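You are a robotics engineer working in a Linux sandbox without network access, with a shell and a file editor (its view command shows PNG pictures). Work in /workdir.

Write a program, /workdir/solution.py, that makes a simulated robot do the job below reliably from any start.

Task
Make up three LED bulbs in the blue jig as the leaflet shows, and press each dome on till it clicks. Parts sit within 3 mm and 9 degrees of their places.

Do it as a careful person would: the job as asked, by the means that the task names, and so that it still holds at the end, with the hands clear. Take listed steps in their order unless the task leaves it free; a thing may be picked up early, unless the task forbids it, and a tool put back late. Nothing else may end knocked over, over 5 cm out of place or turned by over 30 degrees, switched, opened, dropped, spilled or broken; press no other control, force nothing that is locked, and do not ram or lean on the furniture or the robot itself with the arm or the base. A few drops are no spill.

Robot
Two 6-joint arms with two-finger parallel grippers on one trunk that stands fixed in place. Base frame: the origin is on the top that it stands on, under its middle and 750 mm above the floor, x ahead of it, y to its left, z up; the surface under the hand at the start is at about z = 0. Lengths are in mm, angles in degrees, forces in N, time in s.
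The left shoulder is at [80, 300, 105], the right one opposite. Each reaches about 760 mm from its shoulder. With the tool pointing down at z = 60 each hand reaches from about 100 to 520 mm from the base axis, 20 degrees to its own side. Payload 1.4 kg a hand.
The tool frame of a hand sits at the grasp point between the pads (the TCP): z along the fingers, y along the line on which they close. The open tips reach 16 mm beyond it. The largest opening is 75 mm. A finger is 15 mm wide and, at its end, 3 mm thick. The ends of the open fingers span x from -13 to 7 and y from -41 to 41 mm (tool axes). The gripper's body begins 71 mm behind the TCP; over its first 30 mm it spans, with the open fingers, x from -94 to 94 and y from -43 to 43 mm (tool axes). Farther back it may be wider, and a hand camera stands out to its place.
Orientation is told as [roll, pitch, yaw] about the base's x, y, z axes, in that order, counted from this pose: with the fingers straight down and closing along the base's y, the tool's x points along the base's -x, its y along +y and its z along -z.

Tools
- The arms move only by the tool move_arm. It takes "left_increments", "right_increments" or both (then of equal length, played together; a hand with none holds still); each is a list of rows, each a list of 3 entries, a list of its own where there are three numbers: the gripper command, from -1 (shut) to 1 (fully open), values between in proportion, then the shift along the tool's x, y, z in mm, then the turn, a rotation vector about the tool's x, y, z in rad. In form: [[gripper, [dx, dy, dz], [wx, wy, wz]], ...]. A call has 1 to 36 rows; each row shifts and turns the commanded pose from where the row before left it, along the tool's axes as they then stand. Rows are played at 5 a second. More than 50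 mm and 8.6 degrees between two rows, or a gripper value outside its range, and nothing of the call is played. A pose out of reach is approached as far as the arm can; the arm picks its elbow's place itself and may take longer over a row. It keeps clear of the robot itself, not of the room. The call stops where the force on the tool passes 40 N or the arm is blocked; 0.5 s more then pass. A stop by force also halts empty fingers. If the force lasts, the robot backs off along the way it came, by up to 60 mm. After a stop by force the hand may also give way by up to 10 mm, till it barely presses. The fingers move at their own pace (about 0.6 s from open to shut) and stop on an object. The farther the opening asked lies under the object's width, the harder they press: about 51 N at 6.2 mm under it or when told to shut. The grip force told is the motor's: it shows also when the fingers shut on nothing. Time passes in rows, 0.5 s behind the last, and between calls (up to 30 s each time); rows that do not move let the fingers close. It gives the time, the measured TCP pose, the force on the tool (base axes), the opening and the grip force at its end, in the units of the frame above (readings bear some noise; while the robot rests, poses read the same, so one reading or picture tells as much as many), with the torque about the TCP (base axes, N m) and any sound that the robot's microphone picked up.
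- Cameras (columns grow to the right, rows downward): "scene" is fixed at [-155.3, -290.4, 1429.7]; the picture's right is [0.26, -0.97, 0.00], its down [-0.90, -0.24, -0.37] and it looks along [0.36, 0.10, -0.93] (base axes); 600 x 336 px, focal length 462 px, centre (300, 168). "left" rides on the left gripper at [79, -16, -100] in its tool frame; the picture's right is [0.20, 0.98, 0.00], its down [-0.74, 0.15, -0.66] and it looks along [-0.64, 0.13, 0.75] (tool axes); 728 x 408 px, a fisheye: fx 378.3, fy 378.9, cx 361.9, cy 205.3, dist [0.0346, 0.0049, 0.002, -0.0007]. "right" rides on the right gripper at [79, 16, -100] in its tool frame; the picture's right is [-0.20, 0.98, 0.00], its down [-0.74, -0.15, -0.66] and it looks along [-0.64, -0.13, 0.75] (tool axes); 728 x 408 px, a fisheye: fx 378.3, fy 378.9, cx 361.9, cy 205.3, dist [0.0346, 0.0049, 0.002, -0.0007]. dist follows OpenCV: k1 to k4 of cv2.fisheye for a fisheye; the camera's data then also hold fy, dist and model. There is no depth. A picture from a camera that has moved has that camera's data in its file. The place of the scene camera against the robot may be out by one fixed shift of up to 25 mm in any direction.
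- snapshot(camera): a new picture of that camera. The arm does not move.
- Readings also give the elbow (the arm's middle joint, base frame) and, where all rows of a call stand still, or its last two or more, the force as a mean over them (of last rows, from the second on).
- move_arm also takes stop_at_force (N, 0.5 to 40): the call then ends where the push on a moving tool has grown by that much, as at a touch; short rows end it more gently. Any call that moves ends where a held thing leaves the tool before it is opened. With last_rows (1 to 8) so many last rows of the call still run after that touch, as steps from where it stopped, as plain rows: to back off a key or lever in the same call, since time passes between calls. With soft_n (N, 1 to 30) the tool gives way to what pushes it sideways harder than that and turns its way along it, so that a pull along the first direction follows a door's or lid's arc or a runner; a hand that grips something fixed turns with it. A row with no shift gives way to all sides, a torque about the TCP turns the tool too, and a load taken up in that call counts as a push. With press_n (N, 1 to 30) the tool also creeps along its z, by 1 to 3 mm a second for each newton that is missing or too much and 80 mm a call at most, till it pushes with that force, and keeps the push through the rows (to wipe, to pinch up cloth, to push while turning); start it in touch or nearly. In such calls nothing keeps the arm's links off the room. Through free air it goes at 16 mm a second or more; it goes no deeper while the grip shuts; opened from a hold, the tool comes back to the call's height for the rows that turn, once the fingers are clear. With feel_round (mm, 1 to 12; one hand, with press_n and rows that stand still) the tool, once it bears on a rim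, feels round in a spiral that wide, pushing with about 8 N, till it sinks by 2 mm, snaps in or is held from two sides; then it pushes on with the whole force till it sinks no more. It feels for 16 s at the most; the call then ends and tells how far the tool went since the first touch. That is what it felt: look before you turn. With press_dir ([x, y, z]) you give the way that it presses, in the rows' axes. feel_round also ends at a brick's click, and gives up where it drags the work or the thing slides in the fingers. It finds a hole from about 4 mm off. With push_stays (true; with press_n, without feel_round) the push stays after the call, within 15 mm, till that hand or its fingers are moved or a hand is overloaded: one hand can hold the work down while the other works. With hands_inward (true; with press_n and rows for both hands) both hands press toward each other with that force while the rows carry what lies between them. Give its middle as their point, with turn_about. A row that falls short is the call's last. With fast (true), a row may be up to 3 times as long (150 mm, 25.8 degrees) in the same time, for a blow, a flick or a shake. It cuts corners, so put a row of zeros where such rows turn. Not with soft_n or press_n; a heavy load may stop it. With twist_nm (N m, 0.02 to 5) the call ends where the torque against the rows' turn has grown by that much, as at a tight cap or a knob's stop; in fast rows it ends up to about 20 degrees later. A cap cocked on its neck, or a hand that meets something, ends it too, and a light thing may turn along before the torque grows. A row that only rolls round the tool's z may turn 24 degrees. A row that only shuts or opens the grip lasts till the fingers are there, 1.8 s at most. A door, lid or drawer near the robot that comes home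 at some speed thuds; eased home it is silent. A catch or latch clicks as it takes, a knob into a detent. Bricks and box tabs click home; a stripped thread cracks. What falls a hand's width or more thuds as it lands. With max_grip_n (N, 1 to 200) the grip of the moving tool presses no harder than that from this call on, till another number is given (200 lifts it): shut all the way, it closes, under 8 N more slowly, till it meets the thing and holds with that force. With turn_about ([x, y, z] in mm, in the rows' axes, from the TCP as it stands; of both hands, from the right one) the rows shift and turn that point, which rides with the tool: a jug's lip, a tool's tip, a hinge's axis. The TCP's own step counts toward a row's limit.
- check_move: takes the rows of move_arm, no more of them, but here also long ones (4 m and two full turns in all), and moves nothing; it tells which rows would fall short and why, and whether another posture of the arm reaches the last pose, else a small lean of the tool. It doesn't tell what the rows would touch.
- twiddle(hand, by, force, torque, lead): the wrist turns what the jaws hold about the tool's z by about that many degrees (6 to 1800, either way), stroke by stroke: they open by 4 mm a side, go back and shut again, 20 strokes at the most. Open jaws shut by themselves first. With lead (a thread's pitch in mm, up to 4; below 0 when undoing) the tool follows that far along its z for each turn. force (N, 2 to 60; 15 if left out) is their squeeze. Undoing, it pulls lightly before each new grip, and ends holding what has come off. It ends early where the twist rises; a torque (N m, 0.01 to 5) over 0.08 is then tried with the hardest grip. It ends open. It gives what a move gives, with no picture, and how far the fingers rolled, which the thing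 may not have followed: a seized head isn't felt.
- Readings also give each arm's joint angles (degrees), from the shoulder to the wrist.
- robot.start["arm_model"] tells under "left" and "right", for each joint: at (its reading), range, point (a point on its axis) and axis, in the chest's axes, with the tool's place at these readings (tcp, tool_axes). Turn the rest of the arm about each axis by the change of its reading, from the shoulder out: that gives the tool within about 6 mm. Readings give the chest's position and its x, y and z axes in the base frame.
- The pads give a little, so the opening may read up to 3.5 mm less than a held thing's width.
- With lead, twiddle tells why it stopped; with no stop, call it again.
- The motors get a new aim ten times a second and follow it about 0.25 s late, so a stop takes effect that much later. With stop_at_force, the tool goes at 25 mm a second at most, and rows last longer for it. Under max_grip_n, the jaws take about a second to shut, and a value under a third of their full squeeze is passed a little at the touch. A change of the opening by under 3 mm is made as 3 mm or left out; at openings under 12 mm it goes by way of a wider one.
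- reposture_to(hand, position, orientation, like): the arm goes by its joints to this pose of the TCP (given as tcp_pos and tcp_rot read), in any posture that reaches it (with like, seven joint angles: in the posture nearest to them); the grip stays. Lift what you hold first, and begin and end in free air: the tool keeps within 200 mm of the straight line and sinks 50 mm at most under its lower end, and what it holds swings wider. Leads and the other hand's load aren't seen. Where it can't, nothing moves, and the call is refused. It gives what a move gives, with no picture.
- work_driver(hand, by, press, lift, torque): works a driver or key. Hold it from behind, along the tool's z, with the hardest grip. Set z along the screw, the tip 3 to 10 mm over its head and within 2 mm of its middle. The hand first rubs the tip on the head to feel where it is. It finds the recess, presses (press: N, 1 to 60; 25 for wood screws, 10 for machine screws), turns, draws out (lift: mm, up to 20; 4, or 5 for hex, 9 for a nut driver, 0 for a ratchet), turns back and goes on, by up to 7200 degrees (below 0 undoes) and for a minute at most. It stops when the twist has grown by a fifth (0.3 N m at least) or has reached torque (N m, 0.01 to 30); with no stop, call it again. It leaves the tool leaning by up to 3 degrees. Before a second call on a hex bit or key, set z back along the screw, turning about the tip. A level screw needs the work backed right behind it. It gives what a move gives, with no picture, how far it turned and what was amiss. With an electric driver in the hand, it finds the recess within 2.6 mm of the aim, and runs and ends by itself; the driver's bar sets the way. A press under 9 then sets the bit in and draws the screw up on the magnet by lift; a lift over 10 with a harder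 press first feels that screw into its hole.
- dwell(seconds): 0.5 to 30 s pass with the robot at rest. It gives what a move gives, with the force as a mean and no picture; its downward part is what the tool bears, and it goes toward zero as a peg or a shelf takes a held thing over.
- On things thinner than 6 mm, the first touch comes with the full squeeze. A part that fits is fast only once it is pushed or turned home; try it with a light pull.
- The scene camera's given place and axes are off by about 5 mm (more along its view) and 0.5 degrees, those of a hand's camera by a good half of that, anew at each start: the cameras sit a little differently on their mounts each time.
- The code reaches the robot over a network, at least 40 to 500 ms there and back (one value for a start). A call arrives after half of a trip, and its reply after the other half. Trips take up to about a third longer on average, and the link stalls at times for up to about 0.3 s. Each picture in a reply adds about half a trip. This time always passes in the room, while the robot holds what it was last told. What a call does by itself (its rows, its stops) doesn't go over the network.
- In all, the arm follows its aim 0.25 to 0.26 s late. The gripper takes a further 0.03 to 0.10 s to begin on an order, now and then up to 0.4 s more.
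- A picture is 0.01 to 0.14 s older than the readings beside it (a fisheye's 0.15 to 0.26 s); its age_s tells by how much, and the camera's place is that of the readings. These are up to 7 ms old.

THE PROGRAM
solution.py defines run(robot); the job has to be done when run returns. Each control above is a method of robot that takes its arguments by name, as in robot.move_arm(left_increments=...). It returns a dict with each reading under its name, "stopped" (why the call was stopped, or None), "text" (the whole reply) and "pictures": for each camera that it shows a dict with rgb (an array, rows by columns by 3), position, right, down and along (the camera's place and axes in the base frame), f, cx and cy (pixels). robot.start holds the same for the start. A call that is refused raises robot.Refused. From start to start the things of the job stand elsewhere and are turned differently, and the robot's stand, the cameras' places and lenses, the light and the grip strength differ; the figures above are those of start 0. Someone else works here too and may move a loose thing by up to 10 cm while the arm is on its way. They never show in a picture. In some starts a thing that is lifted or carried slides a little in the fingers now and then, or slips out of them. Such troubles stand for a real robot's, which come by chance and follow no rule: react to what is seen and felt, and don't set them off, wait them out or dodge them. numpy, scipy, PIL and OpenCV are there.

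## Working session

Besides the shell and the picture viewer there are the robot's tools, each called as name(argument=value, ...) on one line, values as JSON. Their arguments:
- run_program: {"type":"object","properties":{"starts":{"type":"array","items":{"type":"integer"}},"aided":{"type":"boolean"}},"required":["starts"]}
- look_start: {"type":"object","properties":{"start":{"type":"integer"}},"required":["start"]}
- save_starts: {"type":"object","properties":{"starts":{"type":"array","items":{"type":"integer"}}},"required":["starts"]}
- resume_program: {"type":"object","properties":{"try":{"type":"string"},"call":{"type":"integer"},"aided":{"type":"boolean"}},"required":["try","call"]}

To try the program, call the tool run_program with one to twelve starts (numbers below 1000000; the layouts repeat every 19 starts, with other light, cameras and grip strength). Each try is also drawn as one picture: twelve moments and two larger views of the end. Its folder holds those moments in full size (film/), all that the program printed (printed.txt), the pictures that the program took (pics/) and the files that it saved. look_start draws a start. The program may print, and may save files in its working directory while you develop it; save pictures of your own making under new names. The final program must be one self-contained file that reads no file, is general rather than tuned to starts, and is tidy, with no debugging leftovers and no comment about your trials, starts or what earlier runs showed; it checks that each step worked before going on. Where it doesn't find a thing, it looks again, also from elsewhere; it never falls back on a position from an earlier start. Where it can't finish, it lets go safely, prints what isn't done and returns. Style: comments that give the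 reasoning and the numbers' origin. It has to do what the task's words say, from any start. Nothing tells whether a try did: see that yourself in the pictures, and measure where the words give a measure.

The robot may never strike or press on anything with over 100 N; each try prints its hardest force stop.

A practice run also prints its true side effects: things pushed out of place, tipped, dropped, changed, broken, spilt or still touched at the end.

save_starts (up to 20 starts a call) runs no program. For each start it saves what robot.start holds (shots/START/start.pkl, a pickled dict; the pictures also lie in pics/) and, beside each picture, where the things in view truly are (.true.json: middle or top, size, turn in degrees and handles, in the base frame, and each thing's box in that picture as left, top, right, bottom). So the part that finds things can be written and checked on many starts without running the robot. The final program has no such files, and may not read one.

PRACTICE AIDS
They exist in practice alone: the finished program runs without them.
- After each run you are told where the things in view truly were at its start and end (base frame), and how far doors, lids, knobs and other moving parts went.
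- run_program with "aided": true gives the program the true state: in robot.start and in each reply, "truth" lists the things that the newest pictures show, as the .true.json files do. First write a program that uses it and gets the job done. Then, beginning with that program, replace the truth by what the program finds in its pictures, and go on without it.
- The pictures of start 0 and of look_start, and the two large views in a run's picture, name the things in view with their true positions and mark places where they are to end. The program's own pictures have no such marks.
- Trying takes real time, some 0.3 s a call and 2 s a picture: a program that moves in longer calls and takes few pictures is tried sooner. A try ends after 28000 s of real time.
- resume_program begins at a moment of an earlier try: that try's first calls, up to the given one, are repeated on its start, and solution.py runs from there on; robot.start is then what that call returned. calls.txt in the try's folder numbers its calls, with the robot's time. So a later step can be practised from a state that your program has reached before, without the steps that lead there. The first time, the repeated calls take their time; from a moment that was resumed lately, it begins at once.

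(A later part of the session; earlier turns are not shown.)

```bash
cd /workdir; cat src/a_geometry.py src/b_camera.py src/c_calibrate.py
```

```text
from itertools import combinations, product

import cv2
import numpy as np

HANDS = ("left", "right")
EX, EY, EZ = np.eye(3)


# ---------------------------------------------------------------- geometry

def unit(v):
    v = np.asarray(v, float)
    return v / (np.linalg.norm(v, axis=-1, keepdims=True) + 1e-12)


def rotation(rotvec):
    return cv2.Rodrigues(np.asarray(rotvec, float))[0]


def rotvec(R):
    w = np.array([R[2, 1] - R[1, 2], R[0, 2] - R[2, 0], R[1, 0] - R[0, 1]]) / 2
    s, c = np.linalg.norm(w), (np.trace(R) - 1) / 2
    return cv2.Rodrigues(R)[0].ravel() if s < 1e-6 and c < 0 else w * np.arctan2(s, c) / (s + 1e-15)


def turn(axis, degrees):
    return rotation(unit(axis) * np.radians(degrees))


def between(a, b):
    """The smallest rotation that takes direction a to direction b."""
    n = np.cross(a, b)
    if np.linalg.norm(n) < 1e-9:
        return np.eye(3) if np.dot(a, b) > 0 else turn(np.cross(a, [0.6, 0.8, 0.1]), 180)
    return rotation(unit(n) * np.arctan2(np.linalg.norm(n), np.dot(a, b)))


def angle(a, b):
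    return float(np.degrees(np.arctan2(np.linalg.norm(np.cross(a, b)), np.dot(a, b))))


def bearing(v):
    return float(np.degrees(np.arctan2(v[1], v[0])))


def level(degrees):
    return np.array([np.cos(np.radians(degrees)), np.sin(np.radians(degrees)), 0.0])


def wrap(degrees, period=360.0):
    return (degrees + period / 2) % period - period / 2


def pose(R=None, p=(0, 0, 0)):
    T = np.eye(4)
    T[:3, :3] = np.eye(3) if R is None else R
    T[:3, 3] = p
    return T


def inverse(T):
    return pose(T[:3, :3].T, -T[:3, :3].T @ T[:3, 3])


def apply(T, points):
    return np.asarray(points, float) @ T[:3, :3].T + T[:3, 3]


def shifted(T, by):
    return pose(T[:3, :3], T[:3, 3] + by)


def turned(T, R, about):
    return pose(R @ T[:3, :3], R @ (T[:3, 3] - about) + about)


def nudged(T, by):
    """T shifted by by[:3] (mm) and turned about its own origin by the rotation vector by[3:] (degrees)."""
    return pose(rotation(np.radians(by[3:])) @ T[:3, :3], T[:3, 3] + by[:3])


def nudge_from(A, B):
    return np.r_[B[:3, 3] - A[:3, 3], np.degrees(rotvec(B[:3, :3] @ A[:3, :3].T))]


def blend(A, B, t):
    return pose(A[:3, :3] @ rotation(t * rotvec(A[:3, :3].T @ B[:3, :3])), A[:3, 3] + t * (B[:3, 3] - A[:3, 3]))


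def apart(A, B):
    """Distance (mm) and angle (degrees) between two poses."""
    return np.linalg.norm(A[:3, 3] - B[:3, 3]), np.degrees(np.linalg.norm(rotvec(A[:3, :3].T @ B[:3, :3])))


FINGERS_DOWN = np.diag([-1.0, 1.0, -1.0])


def tool_pose(p, heading, lean):
    """The tool at p, its camera looking toward `heading`, the fingers swung that way by `lean`."""
    return pose(turn(EZ, heading) @ turn(EY, -lean) @ FINGERS_DOWN, p)


# -------------------------------------------------------------- kinematics
# Lengths and ranges are those of robot.start["arm_model"], turned back to zero readings.

JOINT_RANGE = np.array([[-148, 173], [-88, 118], [2, 175], [-88, 88], [2, 178], [-118, 118]], float)
INWARD = {"left": -1, "right": 1}
UPPER_ARM, FOREARM, ELBOW_KINK = 264.0, np.hypot(60, 245), np.arctan2(60, 245)
WRIST_LINK = 74.0
TCP_FROM_WRIST = np.array([44.0, 0.0, 166.3])


def arm_base(hand):
    return np.array([60.0, -300.0 * INWARD[hand], 105.0])


def links(hand, q):
    """Tool pose at the joint angles q, and the places of shoulder, elbow, forearm's end and wrist."""
    s = INWARD[hand]
    a, b, c, d, e, f = np.radians(q)
    out = np.array([np.cos(a), s * np.sin(a), 0.0])
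    side = np.array([-out[1], out[0], 0.0])

    def along(t):
        return np.sin(t) * out + np.cos(t) * EZ

    shoulder = arm_base(hand) + 20 * out
    elbow = shoulder + UPPER_ARM * along(b)
    fore = elbow + FOREARM * along(b + c - ELBOW_KINK)
    wrist = fore + WRIST_LINK * along(b + c + d)
    z = np.sin(e) * along(b + c + d) + s * np.cos(e) * side
    x0 = along(b + c + d + np.pi / 2)
    x = np.cos(f) * x0 + s * np.sin(f) * np.cross(z, x0)
    R = np.array([x, np.cross(z, x), z]).T
    return pose(R, wrist + R @ TCP_FROM_WRIST), np.array([shoulder, elbow, fore, wrist])


def forward(hand, q):
    return links(hand, q)[0]


def joints_for(hand, T):
    """Joint angles (elbow up) for a tool pose, whatever their ranges; None beyond the arm's length."""
    s = INWARD[hand]
    x, z = T[:3, 0], T[:3, 2]
    w = T[:3, 3] - T[:3, :3] @ TCP_FROM_WRIST - arm_base(hand)
    a = np.arctan2(w[1], w[0])
    out = np.array([np.cos(a), np.sin(a), 0.0])
    pitch = np.arctan2(z @ out, z[2]) % (2 * np.pi)
    e = np.arccos(np.clip(s * (z[1] * out[0] - z[0] * out[1]), -1, 1))
    r, h = w @ out - 20 - WRIST_LINK * np.sin(pitch), w[2] - WRIST_LINK * np.cos(pitch)
    cos = (r * r + h * h - UPPER_ARM ** 2 - FOREARM ** 2) / (2 * UPPER_ARM * FOREARM)
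    if abs(cos) > 1:
        return None
    bend = np.arccos(cos)
    b = np.arctan2(r, h) - np.arctan2(FOREARM * np.sin(bend), UPPER_ARM + FOREARM * cos)
    c = bend + ELBOW_KINK
    x0 = np.cos(pitch) * out - np.sin(pitch) * EZ
    f = s * np.arctan2(-x0 @ T[:3, 1], x0 @ x)
    return np.degrees([s * a, b, c, pitch - b - c, e, f])


def joint_room(q):
    """Degrees left to the nearest joint stop."""
    return -99.0 if q is None else float(np.min(np.minimum(q - JOINT_RANGE[:, 0], JOINT_RANGE[:, 1] - q)))


def read_pose(reply, hand):
    roll, pitch, yaw = reply[hand + "_tcp_rot"]
    return pose(turn(EZ, yaw) @ turn(EY, pitch) @ turn(EX, roll) @ FINGERS_DOWN, reply[hand + "_tcp_pos"])


# ----------------------------------------------------------------- cameras

BOARD_TOP = 12.0


# A finger in slices, from the tip back: z, the x of its two edges, and its thickness (tool axes, mm).
FINGER = np.array([[13.5, -3, 6.5, 2], [-8, -23, 8.5, 5], [-30, -45, 14, 10], [-42, -62, 17, 13], [-56, -92, 21, 17], [-68, -92, 21, 17]])


def finger_blocks(gap):
    """The fingers and their carriages as convex blocks of corners, in tool axes."""
    slices = [[[x, side * (gap / 2 + t), z] for x in (x0, x1) for t in (0, thick)] for side in (1, -1) for z, x0, x1, thick in FINGER]
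    blocks = [np.array(slices[k] + slices[k + 1]) for k in range(len(slices) - 1) if k != len(FINGER) - 1]
    return blocks + [np.array([[x, y, z] for x in (-94, 0) for y in (-45, 45) for z in (-57, -80)])]


class Calibration:
    """How one arm truly stands against its readings: joint offsets, the foot's pose and the camera's seat."""

    # What is expected before any picture, and how far off that may be (degrees and mm, in the order of `values`).
    # The spreads are those stated for the robot; the feet lean back by most of a degree, as measured on the board.
    EXPECTED = np.array([0, 0.4, 0.5, 0, 0, 0, 0, 0, -2, 0, -0.85, 0, 0, 0, 0, 0, 0, 0])
    SPREAD = np.array([1.5, 0.7, 0.7, 3, 3, 3, 1, 1.5, 2, 0.2, 0.4, 0.01, 2, 2, 4, 0.25, 0.25, 0.25])

    def __init__(self, hand, start):
        self.hand = hand
        self.given_mount = inverse(read_pose(start, hand)) @ camera_pose(start["pictures"][hand])
        self.set(self.EXPECTED.copy())

    def set(self, values):
        self.values = values
        self.foot = nudged(pose(p=arm_base(self.hand)), values[6:12]) @ pose(p=-arm_base(self.hand))
        self.mount = self.given_mount @ nudged(pose(), values[12:])

    def tool(self, q):
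        return self.foot @ forward(self.hand, q + self.values[:6])

    def joints(self, T):
        q = joints_for(self.hand, inverse(self.foot) @ T)
        return None if q is None else q - self.values[:6]


def camera_pose(picture):
    u, _, vt = np.linalg.svd(np.array([picture["right"], picture["down"], picture["along"]], float).T)
    return pose(u @ vt, picture["position"])


class View:
    """A hand camera's picture with its fisheye model, placed by the arm's calibration and a nudge of its own."""

    def __init__(self, picture, calibration, q, gap):
        self.rgb = np.asarray(picture["rgb"], np.uint8)
        self.hand, self.calibration, self.q, self.gap = calibration.hand, calibration, q, gap
        self.focal = np.array([picture["f"], picture["fy"]], float)
        self.centre = np.array([picture["cx"], picture["cy"]], float)
        self.dist = np.asarray(picture["dist"], float)
        self.nudge = np.zeros(6)
        self._steepness, self._edge_map, self._masks = None, None, {}
        self.place()

    def place(self):
        self.T = nudged(self.calibration.tool(self.q) @ self.calibration.mount, self.nudge)
        self.eye, self._hand = self.T[:3, 3], None

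    def _stretch(self, t):
        k, t2 = self.dist, t * t
        return 1 + t2 * (k[0] + t2 * (k[1] + t2 * (k[2] + t2 * k[3])))

    def pixels(self, local):
        r = np.hypot(local[..., 0], local[..., 1]) + 1e-9
        t = np.minimum(np.arctan2(r, local[..., 2]), 1.5)
        return local[..., :2] * (t * self._stretch(t) / r)[..., None] * self.focal + self.centre

    def project(self, points):
        return self.pixels((points - self.eye) @ self.T[:3, :3])

    def local_rays(self, uv):
        m = (np.asarray(uv, float) - self.centre) / self.focal
        t = d = np.hypot(m[..., 0], m[..., 1]) + 1e-12
        for _ in range(6):
            t = d / self._stretch(t)
        return np.concatenate([m * (np.sin(t) / d)[..., None], np.cos(t)[..., None]], -1)

    def rays(self, uv):
        return self.local_rays(uv) @ self.T[:3, :3].T

    def on_plane(self, uv, z):
        d = self.rays(uv)
        return self.eye + d * ((z - self.eye[2]) / np.minimum(d[..., 2], -1e-3))[..., None]

    def hand_mask(self):
        if self._hand is None:
            self._hand = np.zeros(self.rgb.shape[:2], np.uint8)
            for block in finger_blocks(self.gap):
                edges = np.linspace(block[:, None], block[None], 6).reshape(-1, 3)
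                outline = cv2.convexHull(self.pixels(apply(inverse(self.calibration.mount), edges)).astype(np.int32))
                cv2.fillConvexPoly(self._hand, outline, 1)
            self._hand = cv2.dilate(self._hand, cv2.getStructuringElement(cv2.MORPH_ELLIPSE, (13, 13)))
        return self._hand

    def mask(self, colour):
        if colour not in self._masks:
            self._masks[colour] = colour(self.rgb).astype(np.uint8)
        return self._masks[colour]

    def steepness(self):
        """Per pixel: the two terms that give the squared colour slope in any direction, and the brightness around."""
        if self._steepness is None:
            rgb = cv2.GaussianBlur(self.rgb.astype(np.float32), (0, 0), 0.7)
            # Hue counts for more than brightness, which shadows change too.
            tones = rgb @ np.float32([[0.33, 1.0, 0.5], [0.34, 0.0, -1.0], [0.33, -1.0, 0.5]])
            x, y = cv2.Sobel(tones, -1, 1, 0, scale=1 / 8), cv2.Sobel(tones, -1, 0, 1, scale=1 / 8)
            terms = np.dstack([(x * x - y * y).sum(-1), (2 * x * y).sum(-1), cv2.blur(tones[..., 0], (7, 7))])
            self._steepness = np.clip(np.round(terms), -32767, 32767).astype(np.int16)  # dozens of views are kept at once
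        return self._steepness

    def edge_map(self):
        """For eight directions across an edge, at half size: whether there is such an edge within four pixels, from 0 to 255."""
        if self._edge_map is None:
            a, b, light = cv2.split(self.steepness().astype(np.float32))
            layers = []
            for t in np.arange(8) * np.pi / 4:
                contrast = np.sqrt(np.maximum(a * np.cos(t) + b * np.sin(t) - 0.6 * np.hypot(a, b), 0) / 0.4)
                layer = np.clip(255 * (contrast / (0.05 * (40 + light)) - 0.4), 0, 255).astype(np.uint8)
                layers.append(cv2.dilate(layer, cv2.getStructuringElement(cv2.MORPH_ELLIPSE, (7, 7)))[::2, ::2])
            self._edge_map = np.array(layers)
        return self._edge_map

    def shows(self, point, border=4):
        return bool(self.inside(self.project(point), border))

    def inside(self, uv, border=4):
        h, w = self.rgb.shape[:2]
        return (uv[..., 0] > border) & (uv[..., 0] < w - 1 - border) & (uv[..., 1] > border) & (uv[..., 1] < h - 1 - border)


def sample(image, uv):
    """Bilinear values of an image at pixel places of any shape; zero outside."""
    flat = np.asarray(uv, np.float32).reshape(-1, 2)
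    count = len(flat)
    flat = np.vstack([flat, np.zeros((-count % 512 + 512, 2), np.float32)]).reshape(-1, 512, 2)
    values = cv2.remap(image, flat, None, cv2.INTER_LINEAR)
    return values.reshape((-1,) + image.shape[2:])[:count].reshape(uv.shape[:-1] + image.shape[2:])


def hsv(rgb):
    """Hue (degrees), saturation and value (0 to 1) of a lightly smoothed picture."""
    h, s, v = cv2.split(cv2.cvtColor(cv2.GaussianBlur(rgb.astype(np.float32) / 255, (0, 0), 1.0), cv2.COLOR_RGB2HSV))
    return h, s, v


def wood_mask(rgb):
    h, s, v = hsv(rgb)
    return (h > 15) & (h < 58) & (s > 0.24) & (v > 0.15)


def blue_mask(rgb):
    h, s, v = hsv(rgb)
    return (h > 190) & (h < 230) & (s > 0.24) & (v > 0.12)


def green_mask(rgb):
    h, s, v = hsv(rgb)
    return (h > 80) & (h < 170) & (s > 0.13) & (v > 0.08)  # seen from straight above, the glare pales it to 0.15


def yellow_mask(rgb):
    h, s, v = hsv(rgb)
    return (h > 35) & (h < 70) & (s > 0.3) & (v > 0.2)


def pale_mask(rgb):
    h, s, v = hsv(rgb)
    return (s < 0.27) & (v > 0.25)


# -------------------------------------------------------- self-calibration
# The readings are off by some degrees at each joint. The board's grain is a plane of known height, so the
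# right calibration is the one that makes all pictures of it agree. Merged into one map, the grain then tells
# where the camera is for every later picture.

GRAIN_STEP = 0.8  # mm per pixel of the top views, about what the cameras resolve from 250 mm
PATCH = 16        # half the side of a patch of grain, in those pixels
READING_NOISE = np.array([0.35] * 3 + [0.08] * 3)  # mm and degrees that no calibration explains


class Grain:
    """Fine contrast of the wood as seen from straight above, how well each spot is seen, and the corner in pixels."""

    def __init__(self, detail, weight, corner):
        x, y, width, height = cv2.boundingRect(cv2.dilate((weight > 0).astype(np.uint8), np.ones((25, 25), np.uint8)))
        area = np.s_[y:y + max(height, 64), x:x + max(width, 64)]
        self.detail, self.weight, self.corner = detail[area].copy(), weight[area].astype(np.float16), corner + (x, y)
        self.whole = cv2.blur((weight[area] > 0).astype(np.float32), (2 * PATCH + 1,) * 2) > 0.95

    def places(self, pixels):
        xy = GRAIN_STEP * (self.corner + np.asarray(pixels, float).reshape(-1, 2))
        return np.c_[xy, np.full(len(xy), BOARD_TOP)]


def grain_of(view):
    size = 704
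    ahead = view.eye + 170 * level(bearing(view.T[:3, 2]))
    corner = np.round(ahead[:2] / GRAIN_STEP).astype(int) - size // 2
    coarse = np.arange(1.5, size, 4)
    grid = np.stack(np.broadcast_arrays(GRAIN_STEP * (corner[0] + coarse[None]), GRAIN_STEP * (corner[1] + coarse[:, None]), BOARD_TOP), -1)
    uv = cv2.resize(view.project(grid).astype(np.float32), (size, size))
    distance = cv2.resize(np.linalg.norm(grid - view.eye, axis=-1).astype(np.float32), (size, size))
    footprint = distance ** 2 / float(view.eye[2] - BOARD_TOP) / float(view.focal[0])  # mm of board per pixel
    wood = cv2.erode((wood_mask(view.rgb) & (view.hand_mask() == 0)).astype(np.uint8), np.ones((7, 7), np.uint8))
    mask = ((sample(wood, uv) > 0) & (footprint < 2.2) & view.inside(uv)).astype(np.float32)
    mask[:4] = mask[-4:] = mask[:, :4] = mask[:, -4:] = 0
    light = np.log(sample(cv2.GaussianBlur(view.rgb.astype(np.float32).mean(-1), (0, 0), 0.5), uv) + 5)
    # Shadows move with the arms; only the fine detail belongs to the wood.
    detail = (light - cv2.GaussianBlur(light * mask, (0, 0), 6) / (cv2.GaussianBlur(mask, (0, 0), 6) + 1e-3)) * mask
    return Grain(cv2.GaussianBlur(np.clip(detail, -0.14, 0.14), (0, 0), 0.8), mask / (0.5 + footprint) ** 3, corner)


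def merged_grain(views):
    grains = [grain_of(view) for view in views]
    corner = np.min([g.corner for g in grains], 0)
    width, height = np.max([g.corner + g.detail.shape[::-1] for g in grains], 0) - corner
    detail, weight = np.zeros((2, height, width), np.float32)
    for g in grains:
        x, y = g.corner - corner
        area = np.s_[y:y + g.detail.shape[0], x:x + g.detail.shape[1]]
        detail[area] += g.detail * g.weight
        weight[area] += g.weight
    return Grain(detail / (weight + 1e-6), weight, corner)


def spot_matches(grains):
    """Like-looking spots in pairs of top views that may be tens of millimetres out."""
    sift, found = cv2.SIFT_create(nfeatures=900, contrastThreshold=0.01, edgeThreshold=14), []
    for g in grains:
        picture = np.clip(128 + 900 * g.detail, 0, 255).astype(np.uint8)
        spots = {k.pt: k.size for k in sift.detect(picture, cv2.erode((g.weight > 0).astype(np.uint8), np.ones((9, 9), np.uint8)))}
        spots, words = sift.compute(picture, [cv2.KeyPoint(x, y, max(size, 4.0), 0) for (x, y), size in spots.items()])
        found.append((g.places([k.pt for k in spots]), unit(np.sqrt(words))) if len(spots) > 9 else None)
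    for i, j in zip(*np.triu_indices(len(grains), 1)):
        if found[i] is None or found[j] is None:
            continue
        (a, words_a), (b, words_b) = found[i], found[j]
        unlike = 2 - 2 * words_a @ words_b.T + 9 * (np.linalg.norm(a[:, None] - b, axis=-1) > 100)
        order = np.argsort(unlike, 1)[:, :2]
        best, second = np.take_along_axis(unlike, order, 1).T
        keep = (best < 0.65 * second) & (best < 1)
        a, b = a[keep], b[order[keep, 0]]
        if len(a) >= 8:
            _, agree = cv2.estimateAffine2D(a[:, :2].copy(), b[:, :2].copy(), ransacReprojThreshold=3.0)
            if agree is not None and agree.sum() >= 8:
                agree = agree.ravel() > 0
                yield i, j, a[agree], b[agree], np.tile(np.eye(2), (agree.sum(), 1, 1))


def patch_spots(grain, count):
    spots = cv2.goodFeaturesToTrack(grain.detail, count, 0.02, 18, mask=grain.whole.astype(np.uint8), blockSize=15)
    return [] if spots is None else spots[:, 0].astype(int)


def patch_matches(grain, spots, other, reach):
    """Patches found again within `reach` pixels: both places, and a matrix that scales their misfit to its noise."""
    here, there, trust, edge = [], [], [], PATCH + reach
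    for x, y in spots:
        u, v = (x, y) + grain.corner - other.corner
        if min(x, y, u, v) < edge or u >= other.whole.shape[1] - edge or v >= len(other.whole) - edge or not other.whole[v, u]:
            continue
        score = cv2.matchTemplate(other.detail[v - edge:v + edge + 1, u - edge:u + edge + 1],
                                  grain.detail[y - PATCH:y + PATCH + 1, x - PATCH:x + PATCH + 1], cv2.TM_CCOEFF_NORMED)
        _, best, _, (m, n) = cv2.minMaxLoc(score)
        if best < 0.6 or min(m, n) == 0 or max(m, n) == 2 * reach:
            continue
        # The summit's curvature says how sure the match is: much less so along the grain than across it.
        s = score[n - 1:n + 2, m - 1:m + 2].astype(float)
        skew = (s[0, 2] + s[2, 0] - s[0, 0] - s[2, 2]) / 4
        curve = np.array([[2 * best - s[1, 0] - s[1, 2], skew], [skew, 2 * best - s[0, 1] - s[2, 1]]])
        if np.linalg.det(curve) > 1e-9:
            rest = np.linalg.solve(curve, [s[1, 2] - s[1, 0], s[2, 1] - s[0, 1]]) / 2
            if abs(rest).max() < 1.5:
                here.append([x, y])
                there.append(np.array([u + m, v + n]) - reach + rest)
                trust.append(5 * np.linalg.cholesky(curve / (1.05 - best)).T)
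    return grain.places(here), other.places(there), np.reshape(trust, (-1, 2, 2))


def ground_slopes(view, points):
    """How the places on the board that a view sees move when its camera is nudged."""
    arm = points - view.eye
    flatten = np.eye(3)[:2] - (arm[:, :2] / arm[:, 2:])[:, :, None] * EZ
    return np.concatenate([flatten, np.radians(np.cross(arm[:, None], flatten))], 2)


def normal_equations(misfit, slopes, trust, scale):
    """One Gauss-Newton step's terms, with Cauchy weights."""
    r, J = np.einsum("nij,nj->ni", trust, misfit[:, :2]), trust @ slopes
    weighted = J / (scale ** 2 + np.sum(r ** 2, 1))[:, None, None]
    return np.einsum("nia,nib->ab", weighted, J), np.einsum("nia,ni->a", weighted, r)


def adjust(views, calibrations, matches, scales):
    """Fits the calibrations and each view's nudge to the matches."""
    matches = [(i, j, views[i].project(a), views[j].project(b), trust) for i, j, a, b, trust in matches if len(a) >= 3]
    count, size = len(views), len(Calibration.SPREAD)
    prior = np.r_[np.tile(READING_NOISE, count), np.tile(Calibration.SPREAD, 2)] ** -2.0
    for scale in scales:
        H, g = np.zeros((6 * count, 6 * count)), np.zeros(6 * count)
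        for i, j, uv_a, uv_b, trust in matches:
            a, b = views[i].on_plane(uv_a, BOARD_TOP), views[j].on_plane(uv_b, BOARD_TOP)
            # Slopes taken at the common place, or shrinking the whole scene would pass for a better fit.
            slopes = np.concatenate([ground_slopes(views[i], (a + b) / 2), -ground_slopes(views[j], (a + b) / 2)], 2)
            pair_H, pair_g = normal_equations(a - b, slopes, trust, scale)
            both = np.r_[6 * i:6 * i + 6, 6 * j:6 * j + 6]
            H[np.ix_(both, both)] += pair_H
            g[both] += pair_g
        chain = np.eye(6 * count, len(prior))
        for h, calibration in enumerate(calibrations):
            values = calibration.values
            for k in range(size):
                calibration.set(values + 0.01 * np.eye(size)[k])
                for i, view in enumerate(views):
                    if view.calibration is calibration:
                        moved = nudged(calibration.tool(view.q) @ calibration.mount, view.nudge)
                        chain[6 * i:6 * i + 6, 6 * count + size * h + k] = nudge_from(view.T, moved) / 0.01
            calibration.set(values)
        x = np.concatenate([view.nudge for view in views] + [c.values - c.EXPECTED for c in calibrations])
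        x -= np.linalg.solve(chain.T @ H @ chain + np.diag(prior), chain.T @ g + prior * x)
        for calibration, values in zip(calibrations, x[6 * count:].reshape(2, -1)):
            calibration.set(values + calibration.EXPECTED)
        for view, nudge in zip(views, x[:6 * count].reshape(-1, 6)):
            view.nudge = nudge
            view.place()


def close_matches(grains, reach):
    for i, grain in enumerate(grains):
        spots = patch_spots(grain, 90)
        for j in range(i + 1, len(grains)):
            yield i, j, *patch_matches(grain, spots, grains[j], reach)


def calibrate(views, calibrations):
    """Calibrates both arms on these pictures, first coarsely and then finely."""
    adjust(views, calibrations, spot_matches([grain_of(view) for view in views]), (20, 10, 5, 3, 2))
    for reach in (8, 4):
        adjust(views, calibrations, close_matches([grain_of(view) for view in views], reach), (4, 2, 1))


def localise(view, board_grain):
    """Nudges a new view till its grain lies on the map; without enough grain it stays where the readings put it."""
    prior = (3 * READING_NOISE) ** -2.0
    for reach in (8, 3):
        grain = grain_of(view)
        here, there, trust = patch_matches(grain, patch_spots(grain, 150), board_grain, reach)
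        if len(here) < 8:
            return
        uv = view.project(here)
        for scale in (8, 4, 2, 1):
            H, g = normal_equations(view.on_plane(uv, BOARD_TOP) - there, ground_slopes(view, there), trust, scale)
            view.nudge = view.nudge - np.linalg.solve(H + np.diag(prior), g + prior * view.nudge)
            view.place()
```

```bash
cd /workdir; cat src/d_shapes.py src/e_find.py
```

```text
# ------------------------------------------------------------------ shapes

class Shape:
    """A turned part. Its outline runs from the axis at the bottom round the outside to the axis at the top."""

    CELL = 0.25  # mm per cell of the table of distances
    MARGIN = 80  # mm round the part that the table covers

    def __init__(self, name, outline, rings, walls, ball=None):
        """`rings` are the corners that show as edges, `walls` the sides that show in silhouette, `ball` (height, radius)."""
        self.name, self.outline, self.rings, self.walls, self.ball = name, np.array(outline, float), rings, walls, ball
        self.radius, self.height = self.outline.max(0)
        if ball:
            self.radius, self.height = ball[1], sum(ball)
        cells = np.zeros((int((self.height + 2 * self.MARGIN) / self.CELL), int((self.radius + self.MARGIN) / self.CELL)), np.uint8)
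        cv2.fillPoly(cells, [np.round((self.outline + [0, self.MARGIN]) / self.CELL).astype(np.int32)], 1)
        if ball:
            cv2.circle(cells, (0, round((ball[0] + self.MARGIN) / self.CELL)), round(ball[1] / self.CELL), 1, -1)
            cells[:round(self.MARGIN / self.CELL)] = 0
        outside, inside = (cv2.distanceTransform(side, cv2.DIST_L2, cv2.DIST_MASK_PRECISE) for side in (1 - cells, cells))
        self.table = self.CELL * (outside - inside)
        corners = [*self.outline[1:-1], *((self.outline[1:-2] + self.outline[2:-1]) / 2)]
        if ball:
            corners += [(ball[1] * np.cos(a), ball[0] + ball[1] * np.sin(a)) for a in (0, 0.5, 1, 1.5)]
        self.skin = np.array([r * level(a) + z * EZ for r, z in corners for a in range(0, 360, 30)])

    def distance(self, local):
        """Signed distance to the surface, and at least MARGIN where it is more."""
        row = np.clip((local[..., 2] + self.MARGIN) / self.CELL + 0.5, 0, self.table.shape[0] - 1)
        column = np.minimum(np.hypot(local[..., 0], local[..., 1]) / self.CELL + 0.5, self.table.shape[1] - 1)
        return self.table[row.astype(int), column.astype(int)]

    def hides(self, points, eye):
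        """Which points the part hides from the eye (both in its own frame)."""
        rays = unit(eye - points)
        nearest = np.sum(([0, 0, self.height / 2] - points) * rays, -1)
        half = np.hypot(self.radius, self.height / 2)
        along = np.maximum(nearest[:, None] + np.arange(-half, half, 1.5), 1.0)
        return (self.distance(points[:, None] + along[..., None] * rays[:, None]) < -0.45).any(1)

    def contour(self, eye, spacing):
        """Points and tangents of the edges that the eye sees (in the part's frame), about `spacing` mm apart."""
        points, tangents = [], []

        def circle(centre, radius, R=np.eye(3)):
            a = np.linspace(0, 2 * np.pi, max(int(2 * np.pi * radius / spacing), 12), endpoint=False)
            points.append(centre + radius * np.c_[np.cos(a), np.sin(a), 0 * a] @ R.T)
            tangents.append(np.c_[-np.sin(a), np.cos(a), 0 * a] @ R.T)

        for r, z in self.outline[self.rings]:
            circle(z * EZ, r)
        for k in self.walls:
            (r0, z0), (r1, z1) = self.outline[k:k + 2]
            cos = (r0 + (r1 - r0) / (z1 - z0) * (eye[2] - z0)) / (np.hypot(eye[0], eye[1]) + 1e-9)
            for side in (1, -1) if abs(cos) < 1 else ():
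                out = level(bearing(eye) + side * np.degrees(np.arccos(cos)))
                a, b = r0 * out + z0 * EZ, r1 * out + z1 * EZ
                points.append(np.linspace(a, b, int(np.linalg.norm(b - a) / spacing) + 3)[1:-1])
                tangents.append(np.tile(unit(b - a), (len(points[-1]), 1)))
        if self.ball:
            sight = eye - self.ball[0] * EZ
            sine = min(self.ball[1] / np.linalg.norm(sight), 0.99)
            circle(self.ball[0] * EZ + sight * sine ** 2, self.ball[1] * np.sqrt(1 - sine ** 2), between(EZ, unit(sight)))
        points, tangents = np.vstack(points), np.vstack(tangents)
        seen = ~self.hides(points, eye) & (self.distance(points) < 0.6)
        return points[seen], tangents[seen]


# Outlines as (radius, height) in mm, measured from close pictures of the parts.
HOUSING = Shape("housing", [(0, 0), (11, 0), (11, 24), (13.6, 24), (27.7, 56), (27.7, 66), (26.5, 66), (26, 60.5), (23.4, 60.6),
                            (22.5, 53), (18.6, 53), (16.2, 39.5), (0, 39)], [1, 3, 5, 6, 8, 9, 10, 11], [1, 3, 4])
DRIVER = Shape("driver board", [(0, 0), (15.6, 0), (15.6, 1.2), (4.8, 1.6), (4.8, 27.3), (0, 27.3)], [2, 4], [3])
PLATE = Shape("lamp plate", [(0, 0), (22, 0), (22, 1.4), (8.9, 1.8), (9, 11.7), (5.5, 11.9), (5.5, 0.5), (0, 0.5)], [2, 4, 5], [3])
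DOME = Shape("dome", [(0, 0), (25, 0), (25, 3.8), (0, 3.8)], [1], [], ball=(18.2, 28.4))
HOLDER = Shape("holder", [(0, 0), (21.8, 0), (21.9, 7.5), (16.4, 8.3), (16.4, 26), (14, 26), (11.4, 24.5), (11.5, 8), (0, 8)],
               [1, 2, 3, 4, 6], [1, 3])
CUP = Shape("cup", [(0, 0), (19, 0), (19, 25), (14, 25), (14, 0.5), (0, 0.5)], [2, 3], [1])
PEDESTAL = Shape("pedestal", [(0, 0), (13, 0), (13, 8), (0, 8)], [2], [1])
PARTS = (HOUSING, DRIVER, PLATE, DOME)  # in the leaflet's order


class Thing:
    """A shape at a pose; once it has been found, also how surely, and the views that show it there."""

    def __init__(self, shape, T):
        self.shape, self.T, self.sure, self.views = shape, T, 0.0, []

    @property
    def axis(self):
        return self.T[:3, 2]

    @property
    def tilt(self):
        return angle(self.axis, EZ)

    @property
    def middle(self):
        return self.at(self.shape.height / 2)

    def at(self, height):
        return self.T[:3, 3] + height * self.axis

    def distance(self, points):
        return self.shape.distance(apply(inverse(self.T), points))

    def hides(self, points, eye):
        back = inverse(self.T)
        return self.shape.hides(apply(back, points), apply(back, eye))

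    def contour(self, view, pixels_apart=4.0):
        spacing = pixels_apart * np.linalg.norm(self.middle - view.eye) / view.focal[0]
        points, tangents = self.shape.contour(apply(inverse(self.T), view.eye), spacing)
        return apply(self.T, points), tangents @ self.T[:3, :3].T


# ------------------------------------------------------------ edge fitting

class Trace:
    """A thing's edges as one picture should show them."""

    def __init__(self, thing, view, others):
        points, tangents = thing.contour(view)
        uv = view.project(points)
        seen = view.inside(uv) & (sample(view.hand_mask(), uv) == 0)
        for other in others:
            if np.any(seen) and angle(other.middle - view.eye, thing.middle - view.eye) < 45:
                seen[seen] = ~other.hides(points[seen], view.eye)
        self.view, self.share, self.points, self.uv = view, np.mean(seen) if len(seen) else 0.0, points[seen], uv[seen]
        along = unit(view.project(self.points + 0.1 * tangents[seen]) - self.uv)
        self.across = np.c_[-along[:, 1], along[:, 0]]
        # How many pixels each edge moves across itself when the thing is nudged.
        shift = np.stack([np.sum((view.project(self.points + 0.1 * e) - self.uv) * self.across, 1) / 0.1 for e in np.eye(3)], 1)
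        self.slopes = np.c_[shift, np.radians(np.cross(self.points - thing.middle, shift))]

    def strength(self, offsets):
        """Contrast of like-running edges at these pixel offsets across each edge, from 0 (none) toward 1."""
        steep = sample(self.view.steepness(), self.uv[:, None] + offsets[..., None] * self.across[:, None]).astype(float)
        x, y = self.across.T
        contrast = np.sqrt(np.maximum(steep[..., 0] * (x * x - y * y)[:, None] + steep[..., 1] * (2 * x * y)[:, None], 0))
        return contrast / (contrast + 0.05 * (40 + steep[:, steep.shape[1] // 2, 2:]))

    def edges(self, reach):
        """Offset of the likeliest edge within `reach` pixels of each point, and its strength."""
        offsets = np.arange(-np.ceil(reach) - 1, np.ceil(reach) + 2)
        s = self.strength(offsets[None])
        peaks = np.where((s[:, 1:-1] >= s[:, :-2]) & (s[:, 1:-1] > s[:, 2:]), s[:, 1:-1], 0)
        k, n = np.argmax(peaks ** 2 * np.exp(-(offsets[1:-1] / reach) ** 2), 1), np.arange(len(s))
        a, b, c = (s[n, k + i] / (1 - s[n, k + i]) for i in range(3))
        return offsets[k + 1] + np.clip((a - c) / (2 * np.minimum(a - 2 * b + c, -1e-9)), -0.5, 0.5), peaks[n, k]


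def traces(thing, views, others):
    found = [Trace(thing, view, others) for view in views if view.shows(thing.middle, -40)]
    return [trace for trace in found if len(trace.uv) >= 8]


def move_thing(thing, by):
    thing.T = shifted(turned(thing.T, rotation(np.radians(by[3:])), thing.middle), by[:3])


def fit(thing, views, freedom, others=(), reaches=(6, 4, 3, 2, 1.5), axes=np.eye(3)):
    """Moves a thing onto its edges in these views. `freedom` is how far it may be off along (mm) and about (degrees) the axes."""
    both = np.kron(np.eye(2), axes)
    prior, moved = both @ np.diag(np.maximum(freedom, 1e-3) ** -2.0) @ both.T, np.zeros(6)
    for reach in reaches:
        found = traces(thing, views, others)
        if not found:
            return
        offsets, strength = np.hstack([trace.edges(reach) for trace in found])
        J, step = np.vstack([trace.slopes for trace in found]), np.zeros(6)
        for _ in range(4):
            weighted = J.T * strength ** 2 / ((reach / 3) ** 2 + (offsets - J @ step) ** 2)
            step = np.linalg.solve(weighted @ J + prior, weighted @ offsets - prior @ moved)
        move_thing(thing, step)
        moved += step


def support(thing, views, others=()):
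    """For each view that shows enough of the thing: the share of its edges that the picture bears out."""
    shares = []
    for trace in traces(thing, views, others):
        if trace.share > 0.4:
            offsets, strength = trace.edges(2)
            borne = np.clip((strength - 0.25) / 0.25, 0, 1) * (abs(offsets) < 1.2)
            # Rings seen edge-on would fit any straight line, so edges of every direction have to show.
            weights = (trace.across @ np.array([level(a)[:2] for a in range(0, 180, 20)]).T) ** 4 + 1e-6
            shares.append(min(borne.mean(), 0.25 + np.min(borne @ weights / weights.sum(0))))
    return shares

# ------------------------------------------------------------------- search

def grid(xs, ys, z=0.0):
    return np.stack(np.broadcast_arrays(np.asarray(xs, float)[:, None], np.asarray(ys, float)[None], z), -1).reshape(-1, 3)


def vote(views, colour, points, others=()):
    """For each set of points: the share of their sightings from near by in which they have that colour."""
    yes, count = np.zeros((2, *points.shape[:-1]))
    for view in views:
        uv = view.project(points)
        seen = view.inside(uv) & (np.linalg.norm(points - view.eye, axis=-1) < 400) & (sample(view.hand_mask(), uv) == 0)
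        for other in others:
            seen[seen] = ~other.hides(points[seen], view.eye)
        if seen.any():
            yes += seen * sample(view.mask(colour), uv)
            count += seen
    return yes.sum(-1) / np.maximum(count.sum(-1), 0.6 * points.shape[-2])


def nearest_views(views, thing, count=6):
    def remoteness(view):
        return np.linalg.norm(view.eye - thing.middle) + 150 * sample(view.hand_mask(), view.project(thing.middle))

    return sorted((view for view in views if view.shows(thing.middle, 0) and remoteness(view) < 450), key=remoteness)[:count]


def scan(shape, R, views, origins):
    """How well the pictures bear out the edges of a shape, turned by R, at each of these neighbouring origins."""
    thing = Thing(shape, pose(R, origins.mean(0)))
    total, weight = np.zeros(len(origins)), np.full(len(origins), 0.2)
    for view in nearest_views(views, thing, 4):
        points, tangents = thing.contour(view, 9.0)
        if len(points) < 8:
            continue
        along = view.project(points + 0.1 * tangents) - view.project(points)
        layer = np.round(np.arctan2(along[:, 0], -along[:, 1]) / (np.pi / 8)).astype(int) % 8
        uv = view.project(points + (origins - thing.T[:3, 3])[:, None])
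        seen = view.inside(uv)
        u, v = np.moveaxis((uv / 2 + 0.5).astype(int) * seen[..., None], -1, 0)
        seen &= view.hand_mask()[2 * v, 2 * u] == 0
        total += np.mean(view.edge_map()[layer, v, u] * seen, 1) / 255
        weight += seen.mean(1)
    return total / weight


def guesses(shape, R, views, origins):
    """The best of these origins in each square of 48 mm, as (score, thing)."""
    squares, found = origins[:, 0] // 48 * 1000 + origins[:, 1] // 48, []
    for square in np.unique(squares):
        members = origins[squares == square]
        scores = scan(shape, R, views, members)
        found.append((scores.max(), Thing(shape, pose(R, members[scores.argmax()]))))
    return found


def best_apart(scored, count):
    """The best things that differ from each other in place or lean."""
    kept = []
    for score, thing in sorted(scored, key=lambda pair: -pair[0]):
        if len(kept) < count and score > 0.25 and not any(
                np.linalg.norm(thing.middle - other.middle) < 14 and angle(thing.axis, other.axis) < 25 for other in kept):
            kept.append(thing)
    return kept


# ------------------------------------------------------------ the workplace

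def box_distance(points, middle, half):
    d = abs(points - middle) - half
    return np.linalg.norm(np.maximum(d, 0), axis=-1) + np.minimum(d.max(-1), 0)


class Bench:
    """The board and what is fixed to it. Measures are in the jig's frame: x away from the robot, y to the left."""

    JIG_TOP, JIG_HALF, HOLDER_PITCH = 32.0, np.array([37.5, 140.0]), 95.0
    BOARD_MIDDLE, BOARD_HALF = np.array([45.0, 0.0]), np.array([155.0, 440.0])

    def __init__(self, holders):
        left, middle, right = (holder.T[:3, 3] * [1, 1, 0] for holder in holders)
        self.T = pose(turn(EZ, bearing(left - right) - 90), (left + middle + right) / 3)
        self.holders = holders
        self.pedestals = [Thing(PEDESTAL, self.T @ pose(p=[-10, y, BOARD_TOP])) for y in (-210, -285, -360)]
        self.cups = [Thing(CUP, self.T @ pose(p=[-10, y, BOARD_TOP])) for y in (215, 290, 365)]
        self.stands = self.pedestals + self.cups

    def off_board(self, points):
        """How far points lie outside the board's outline; below zero inside."""
        return box_distance(apply(inverse(self.T), points)[..., :2], self.BOARD_MIDDLE, self.BOARD_HALF)

    def ground(self, points):
        """Height of what a thing would stand on at these places."""
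        z = np.where(self.off_board(points) < 0, BOARD_TOP, 0.0)
        z[box_distance(apply(inverse(self.T), points)[..., :2], 0, self.JIG_HALF) < 0] = self.JIG_TOP
        for pedestal in self.pedestals:
            z[np.linalg.norm(points[..., :2] - pedestal.T[:2, 3], axis=-1) < PEDESTAL.radius] = BOARD_TOP + PEDESTAL.height
        return z

    def distance(self, points):
        """Distance to the table, the board and the jig's block."""
        local = apply(inverse(self.T), points)
        board = box_distance(local, [*self.BOARD_MIDDLE, 0], [*self.BOARD_HALF, BOARD_TOP])
        return np.minimum(np.minimum(board, box_distance(local, 0, [*self.JIG_HALF, self.JIG_TOP])), points[..., 2])

    def bounds(self, points):
        """Distance to where the hands must not go: the leaflet behind the board, and the wall beyond its left end."""
        x, y, z = np.moveaxis(apply(inverse(self.T), points), -1, 0)
        # The leaflet (420 wide, up to 50 off the middle) stands 10 mm behind the board and leans back by 27 degrees.
        leaflet = np.maximum((208 - x) * np.cos(np.radians(25)) + z * np.sin(np.radians(25)), abs(y) - 270)
        return np.minimum(leaflet, self.BOARD_HALF[1] + 170 - y)

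    def places(self):
        """Where a loose part may be: the board and a hand's width round it, every 4 mm."""
        places = apply(self.T, grid(np.arange(-200, 260, 4), np.arange(-560, 560, 4)))
        return places[self.bounds(places) > 5]


def find_bench(views):
    """The jig: three holders in a row, with blue between them. None if the views don't show that."""
    holders = best_apart(guesses(HOLDER, np.eye(3), views, grid(np.arange(150, 500, 4), np.arange(-420, 420, 4), Bench.JIG_TOP)), 9)
    for holder in holders:
        fit(holder, nearest_views(views, holder), [5, 5, 0, 0, 0, 0], reaches=(8, 6, 4, 3, 2, 1.5))
    for row in combinations(sorted(holders, key=lambda holder: -holder.T[1, 3]), 3):
        a, b, c = (holder.T[:3, 3] for holder in row)
        if (np.linalg.norm(a + c - 2 * b) < 5 and abs(np.linalg.norm(a - c) - 2 * Bench.HOLDER_PITCH) < 5
                and vote(views, blue_mask, np.array([a + b, b + c]) / 2) > 0.2):
            return Bench(list(row))
    return None


# ---------------------------------------------------------- finding the parts

# Each part's colour, and a ring on it (radius, height) that shows this colour from most sides.
LOOKS = {HOUSING: (pale_mask, 18.0, 50.0), DRIVER: (green_mask, 13.5, 1.4), PLATE: (pale_mask, 12.0, 2.0), DOME: (pale_mask, 15.0, 20.0)}
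# Degrees by which a part can lean at rest: standing, lying (on two corners of its outline; a dome only if propped), upside down.
RESTS = {HOUSING: (0, 74, 180), DRIVER: (0, 113, 180), PLATE: (0, 180), DOME: (0, 90, 180)}
BORNE_OUT = 0.5  # true parts get 0.6 to 0.9 of their edges borne out, chance patterns under 0.4


def lowest(shape, R):
    """How far below its origin a part reaches when turned by R."""
    depth = np.max(shape.outline[:, 0] * np.hypot(R[0, 2], R[1, 2]) - shape.outline[:, 1] * R[2, 2])
    return max(depth, shape.ball[1] - shape.ball[0] * R[2, 2]) if shape.ball and R[2, 2] < 0.5 else depth


def colour_share(shape, R, views, origins, others=()):
    colour, radius, height = LOOKS[shape]
    ring = np.array([radius * level(a) + height * EZ for a in range(0, 360, 72)]) @ R.T
    return vote(views, colour, origins[..., None, :] + ring, others)


def edge_belief(thing, views, others):
    """How well edges bear out a thing, from 0 to 1; a single view counts for a little less."""
    shares = support(thing, views, others)
    # The housing's inner edges are white on white, so a third of them never show.
    return np.sum(shares) / (len(shares) + 0.15) * (1.3 if thing.shape is HOUSING else 1.0)


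def belief(part, views, others):
    """How well edges and colour bear out a loose part."""
    coloured = colour_share(part.shape, part.T[:3, :3], views, part.T[:3, 3], others)
    return edge_belief(part, views, others) * min(1.0, coloured / 0.35)


def seated_belief(part, views, others):
    """The same in a housing, which hides the usual colours. A plate's rim looks like the bare step, so its LEDs must show."""
    leds = apply(part.T, [17.5 * level(a) + 2 * EZ for a in range(0, 360, 7)])
    return edge_belief(part, views, others) * (min(1.0, vote(views, yellow_mask, leds) / 0.1) if part.shape is PLATE else 1.0)


def search(shape, views, bench, places, known, tilt, give=2.5):
    """New parts of this shape that rest at these places with about that tilt, at most `give` mm into known things; the surest first."""
    for thing in known:
        if thing not in bench.stands:
            places = places[np.linalg.norm(places[:, :2] - thing.middle[:2], axis=1) > thing.shape.radius]
    turns = [turn(EZ, a) @ turn(EY, tilt) for a in (range(0, 360, 15) if tilt % 180 else [0])]
    height = LOOKS[shape][2]
    places = places * [1, 1, 0] + (bench.ground(places) + lowest(shape, turns[0]) + height * turns[0][2, 2])[:, None] * EZ
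    places = places[colour_share(shape, turns[0], views, places - height * turns[0][:, 2]) > (0.1 if tilt else 0.25)]
    scored = [pair for R in turns for pair in guesses(shape, R, views, places - height * R[:, 2])]
    found = []
    rated = [settle(thing, views, bench, known) for thing in best_apart(scored, 9)]
    for sure, thing in sorted(rated, key=lambda pair: -pair[0]):
        if sure > BORNE_OUT and not any(overlap(thing, other, give) for other in found + known):
            found.append(thing)
            thing.sure, thing.views = sure, list(views)
    return found


def settle(guess, views, bench, others):
    """Fits a guess; one that overhangs the board's edge may have tipped over it, so that is tried too."""
    tries, p = [guess], guess.T[:3, 3]
    if guess.tilt < 45 and abs(bench.off_board(p)) < guess.shape.outline[1, 0]:
        outward = unit([bench.off_board(p + e) - bench.off_board(p - e) for e in np.eye(3)])
        for degrees in (14, 24, 34):
            R = turn(np.cross(EZ, outward), degrees)
            tries.append(Thing(guess.shape, pose(R, guess.middle - guess.shape.height / 2 * R[:, 2])))
            tries[-1].T[2, 3] = lowest(guess.shape, R)
    near = nearest_views(views, guess)
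    for thing in tries:
        fit(thing, near, [5, 5, 3, 8, 8, 8], others, reaches=(10, 8, 6, 4, 3, 2, 2))
    # A plate also fits its own rim upside down, but then with its boss deep in the board.
    afloat = [bench.distance(apply(thing.T, thing.shape.skin)).min() > -5 for thing in tries]
    return max(((belief(thing, near, others) * ok, thing) for thing, ok in zip(tries, afloat)), key=lambda pair: pair[0])


def overlap(a, b, give):
    return min(b.distance(apply(a.T, a.shape.skin)).min(), a.distance(apply(b.T, b.shape.skin)).min()) < -give or (
        a.shape in PARTS and b.shape in PARTS and np.linalg.norm(a.middle - b.middle) < 0.8 * min(a.shape.radius, b.shape.radius))


def pin_bearing(housing, views, others):
    """Degrees from the housing's own x to its two bayonet pins, and by how much that beats any other direction."""
    angles = np.arange(0, 360, 3)
    pins = apply(housing.T, [11.7 * level(a) + 6.5 * EZ for a in angles])  # 2 mm studs on the cap
    ring = np.array([level(a)[:2] for a in range(0, 360, 30)])
    total = np.zeros(len(angles))
    for view in views:
        uv, distance = view.project(pins), np.linalg.norm(housing.at(0) - view.eye)
        seen = view.inside(uv, 8) & (sample(view.hand_mask(), uv) == 0) & (distance < 450)
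        for thing in [housing] + others:
            if seen.any():
                seen[seen] = ~thing.hides(pins[seen], view.eye)
        if seen.sum() > 10:
            # A pin mirrors the ceiling and the cap mirrors the wood, so it differs in blueness as well as in brightness.
            tones = np.log(cv2.GaussianBlur(view.rgb.astype(np.float32), (0, 0), 0.8) + 20) @ np.float32([[0.33, 2], [0.34, 0], [0.33, -2]])
            unlike = sample(tones, uv)[:, None] - sample(tones, uv[:, None] + (1.2 + 2.4 * view.focal[0] / distance) * ring)
            # A spot differs from its surroundings on all sides; an edge does not.
            spot = np.minimum(np.linalg.norm(unlike[:, :6] + unlike[:, 6:], axis=-1).min(1) / 2, 1.5 * np.linalg.norm(unlike, axis=-1).min(1))
            total += seen * (np.minimum(spot, 0.25) - np.median(spot[seen]))
    both = total.reshape(2, -1).sum(0)
    score = sum(np.roll(both, k) * np.exp(-k * k / 3) for k in range(-3, 4)) / 3.06  # smoothed over a pin's width
    best = angles[score.argmax()]
    return best, score.max() - score[abs(wrap(angles[:len(score)] - best, 180)) > 20].max()
```

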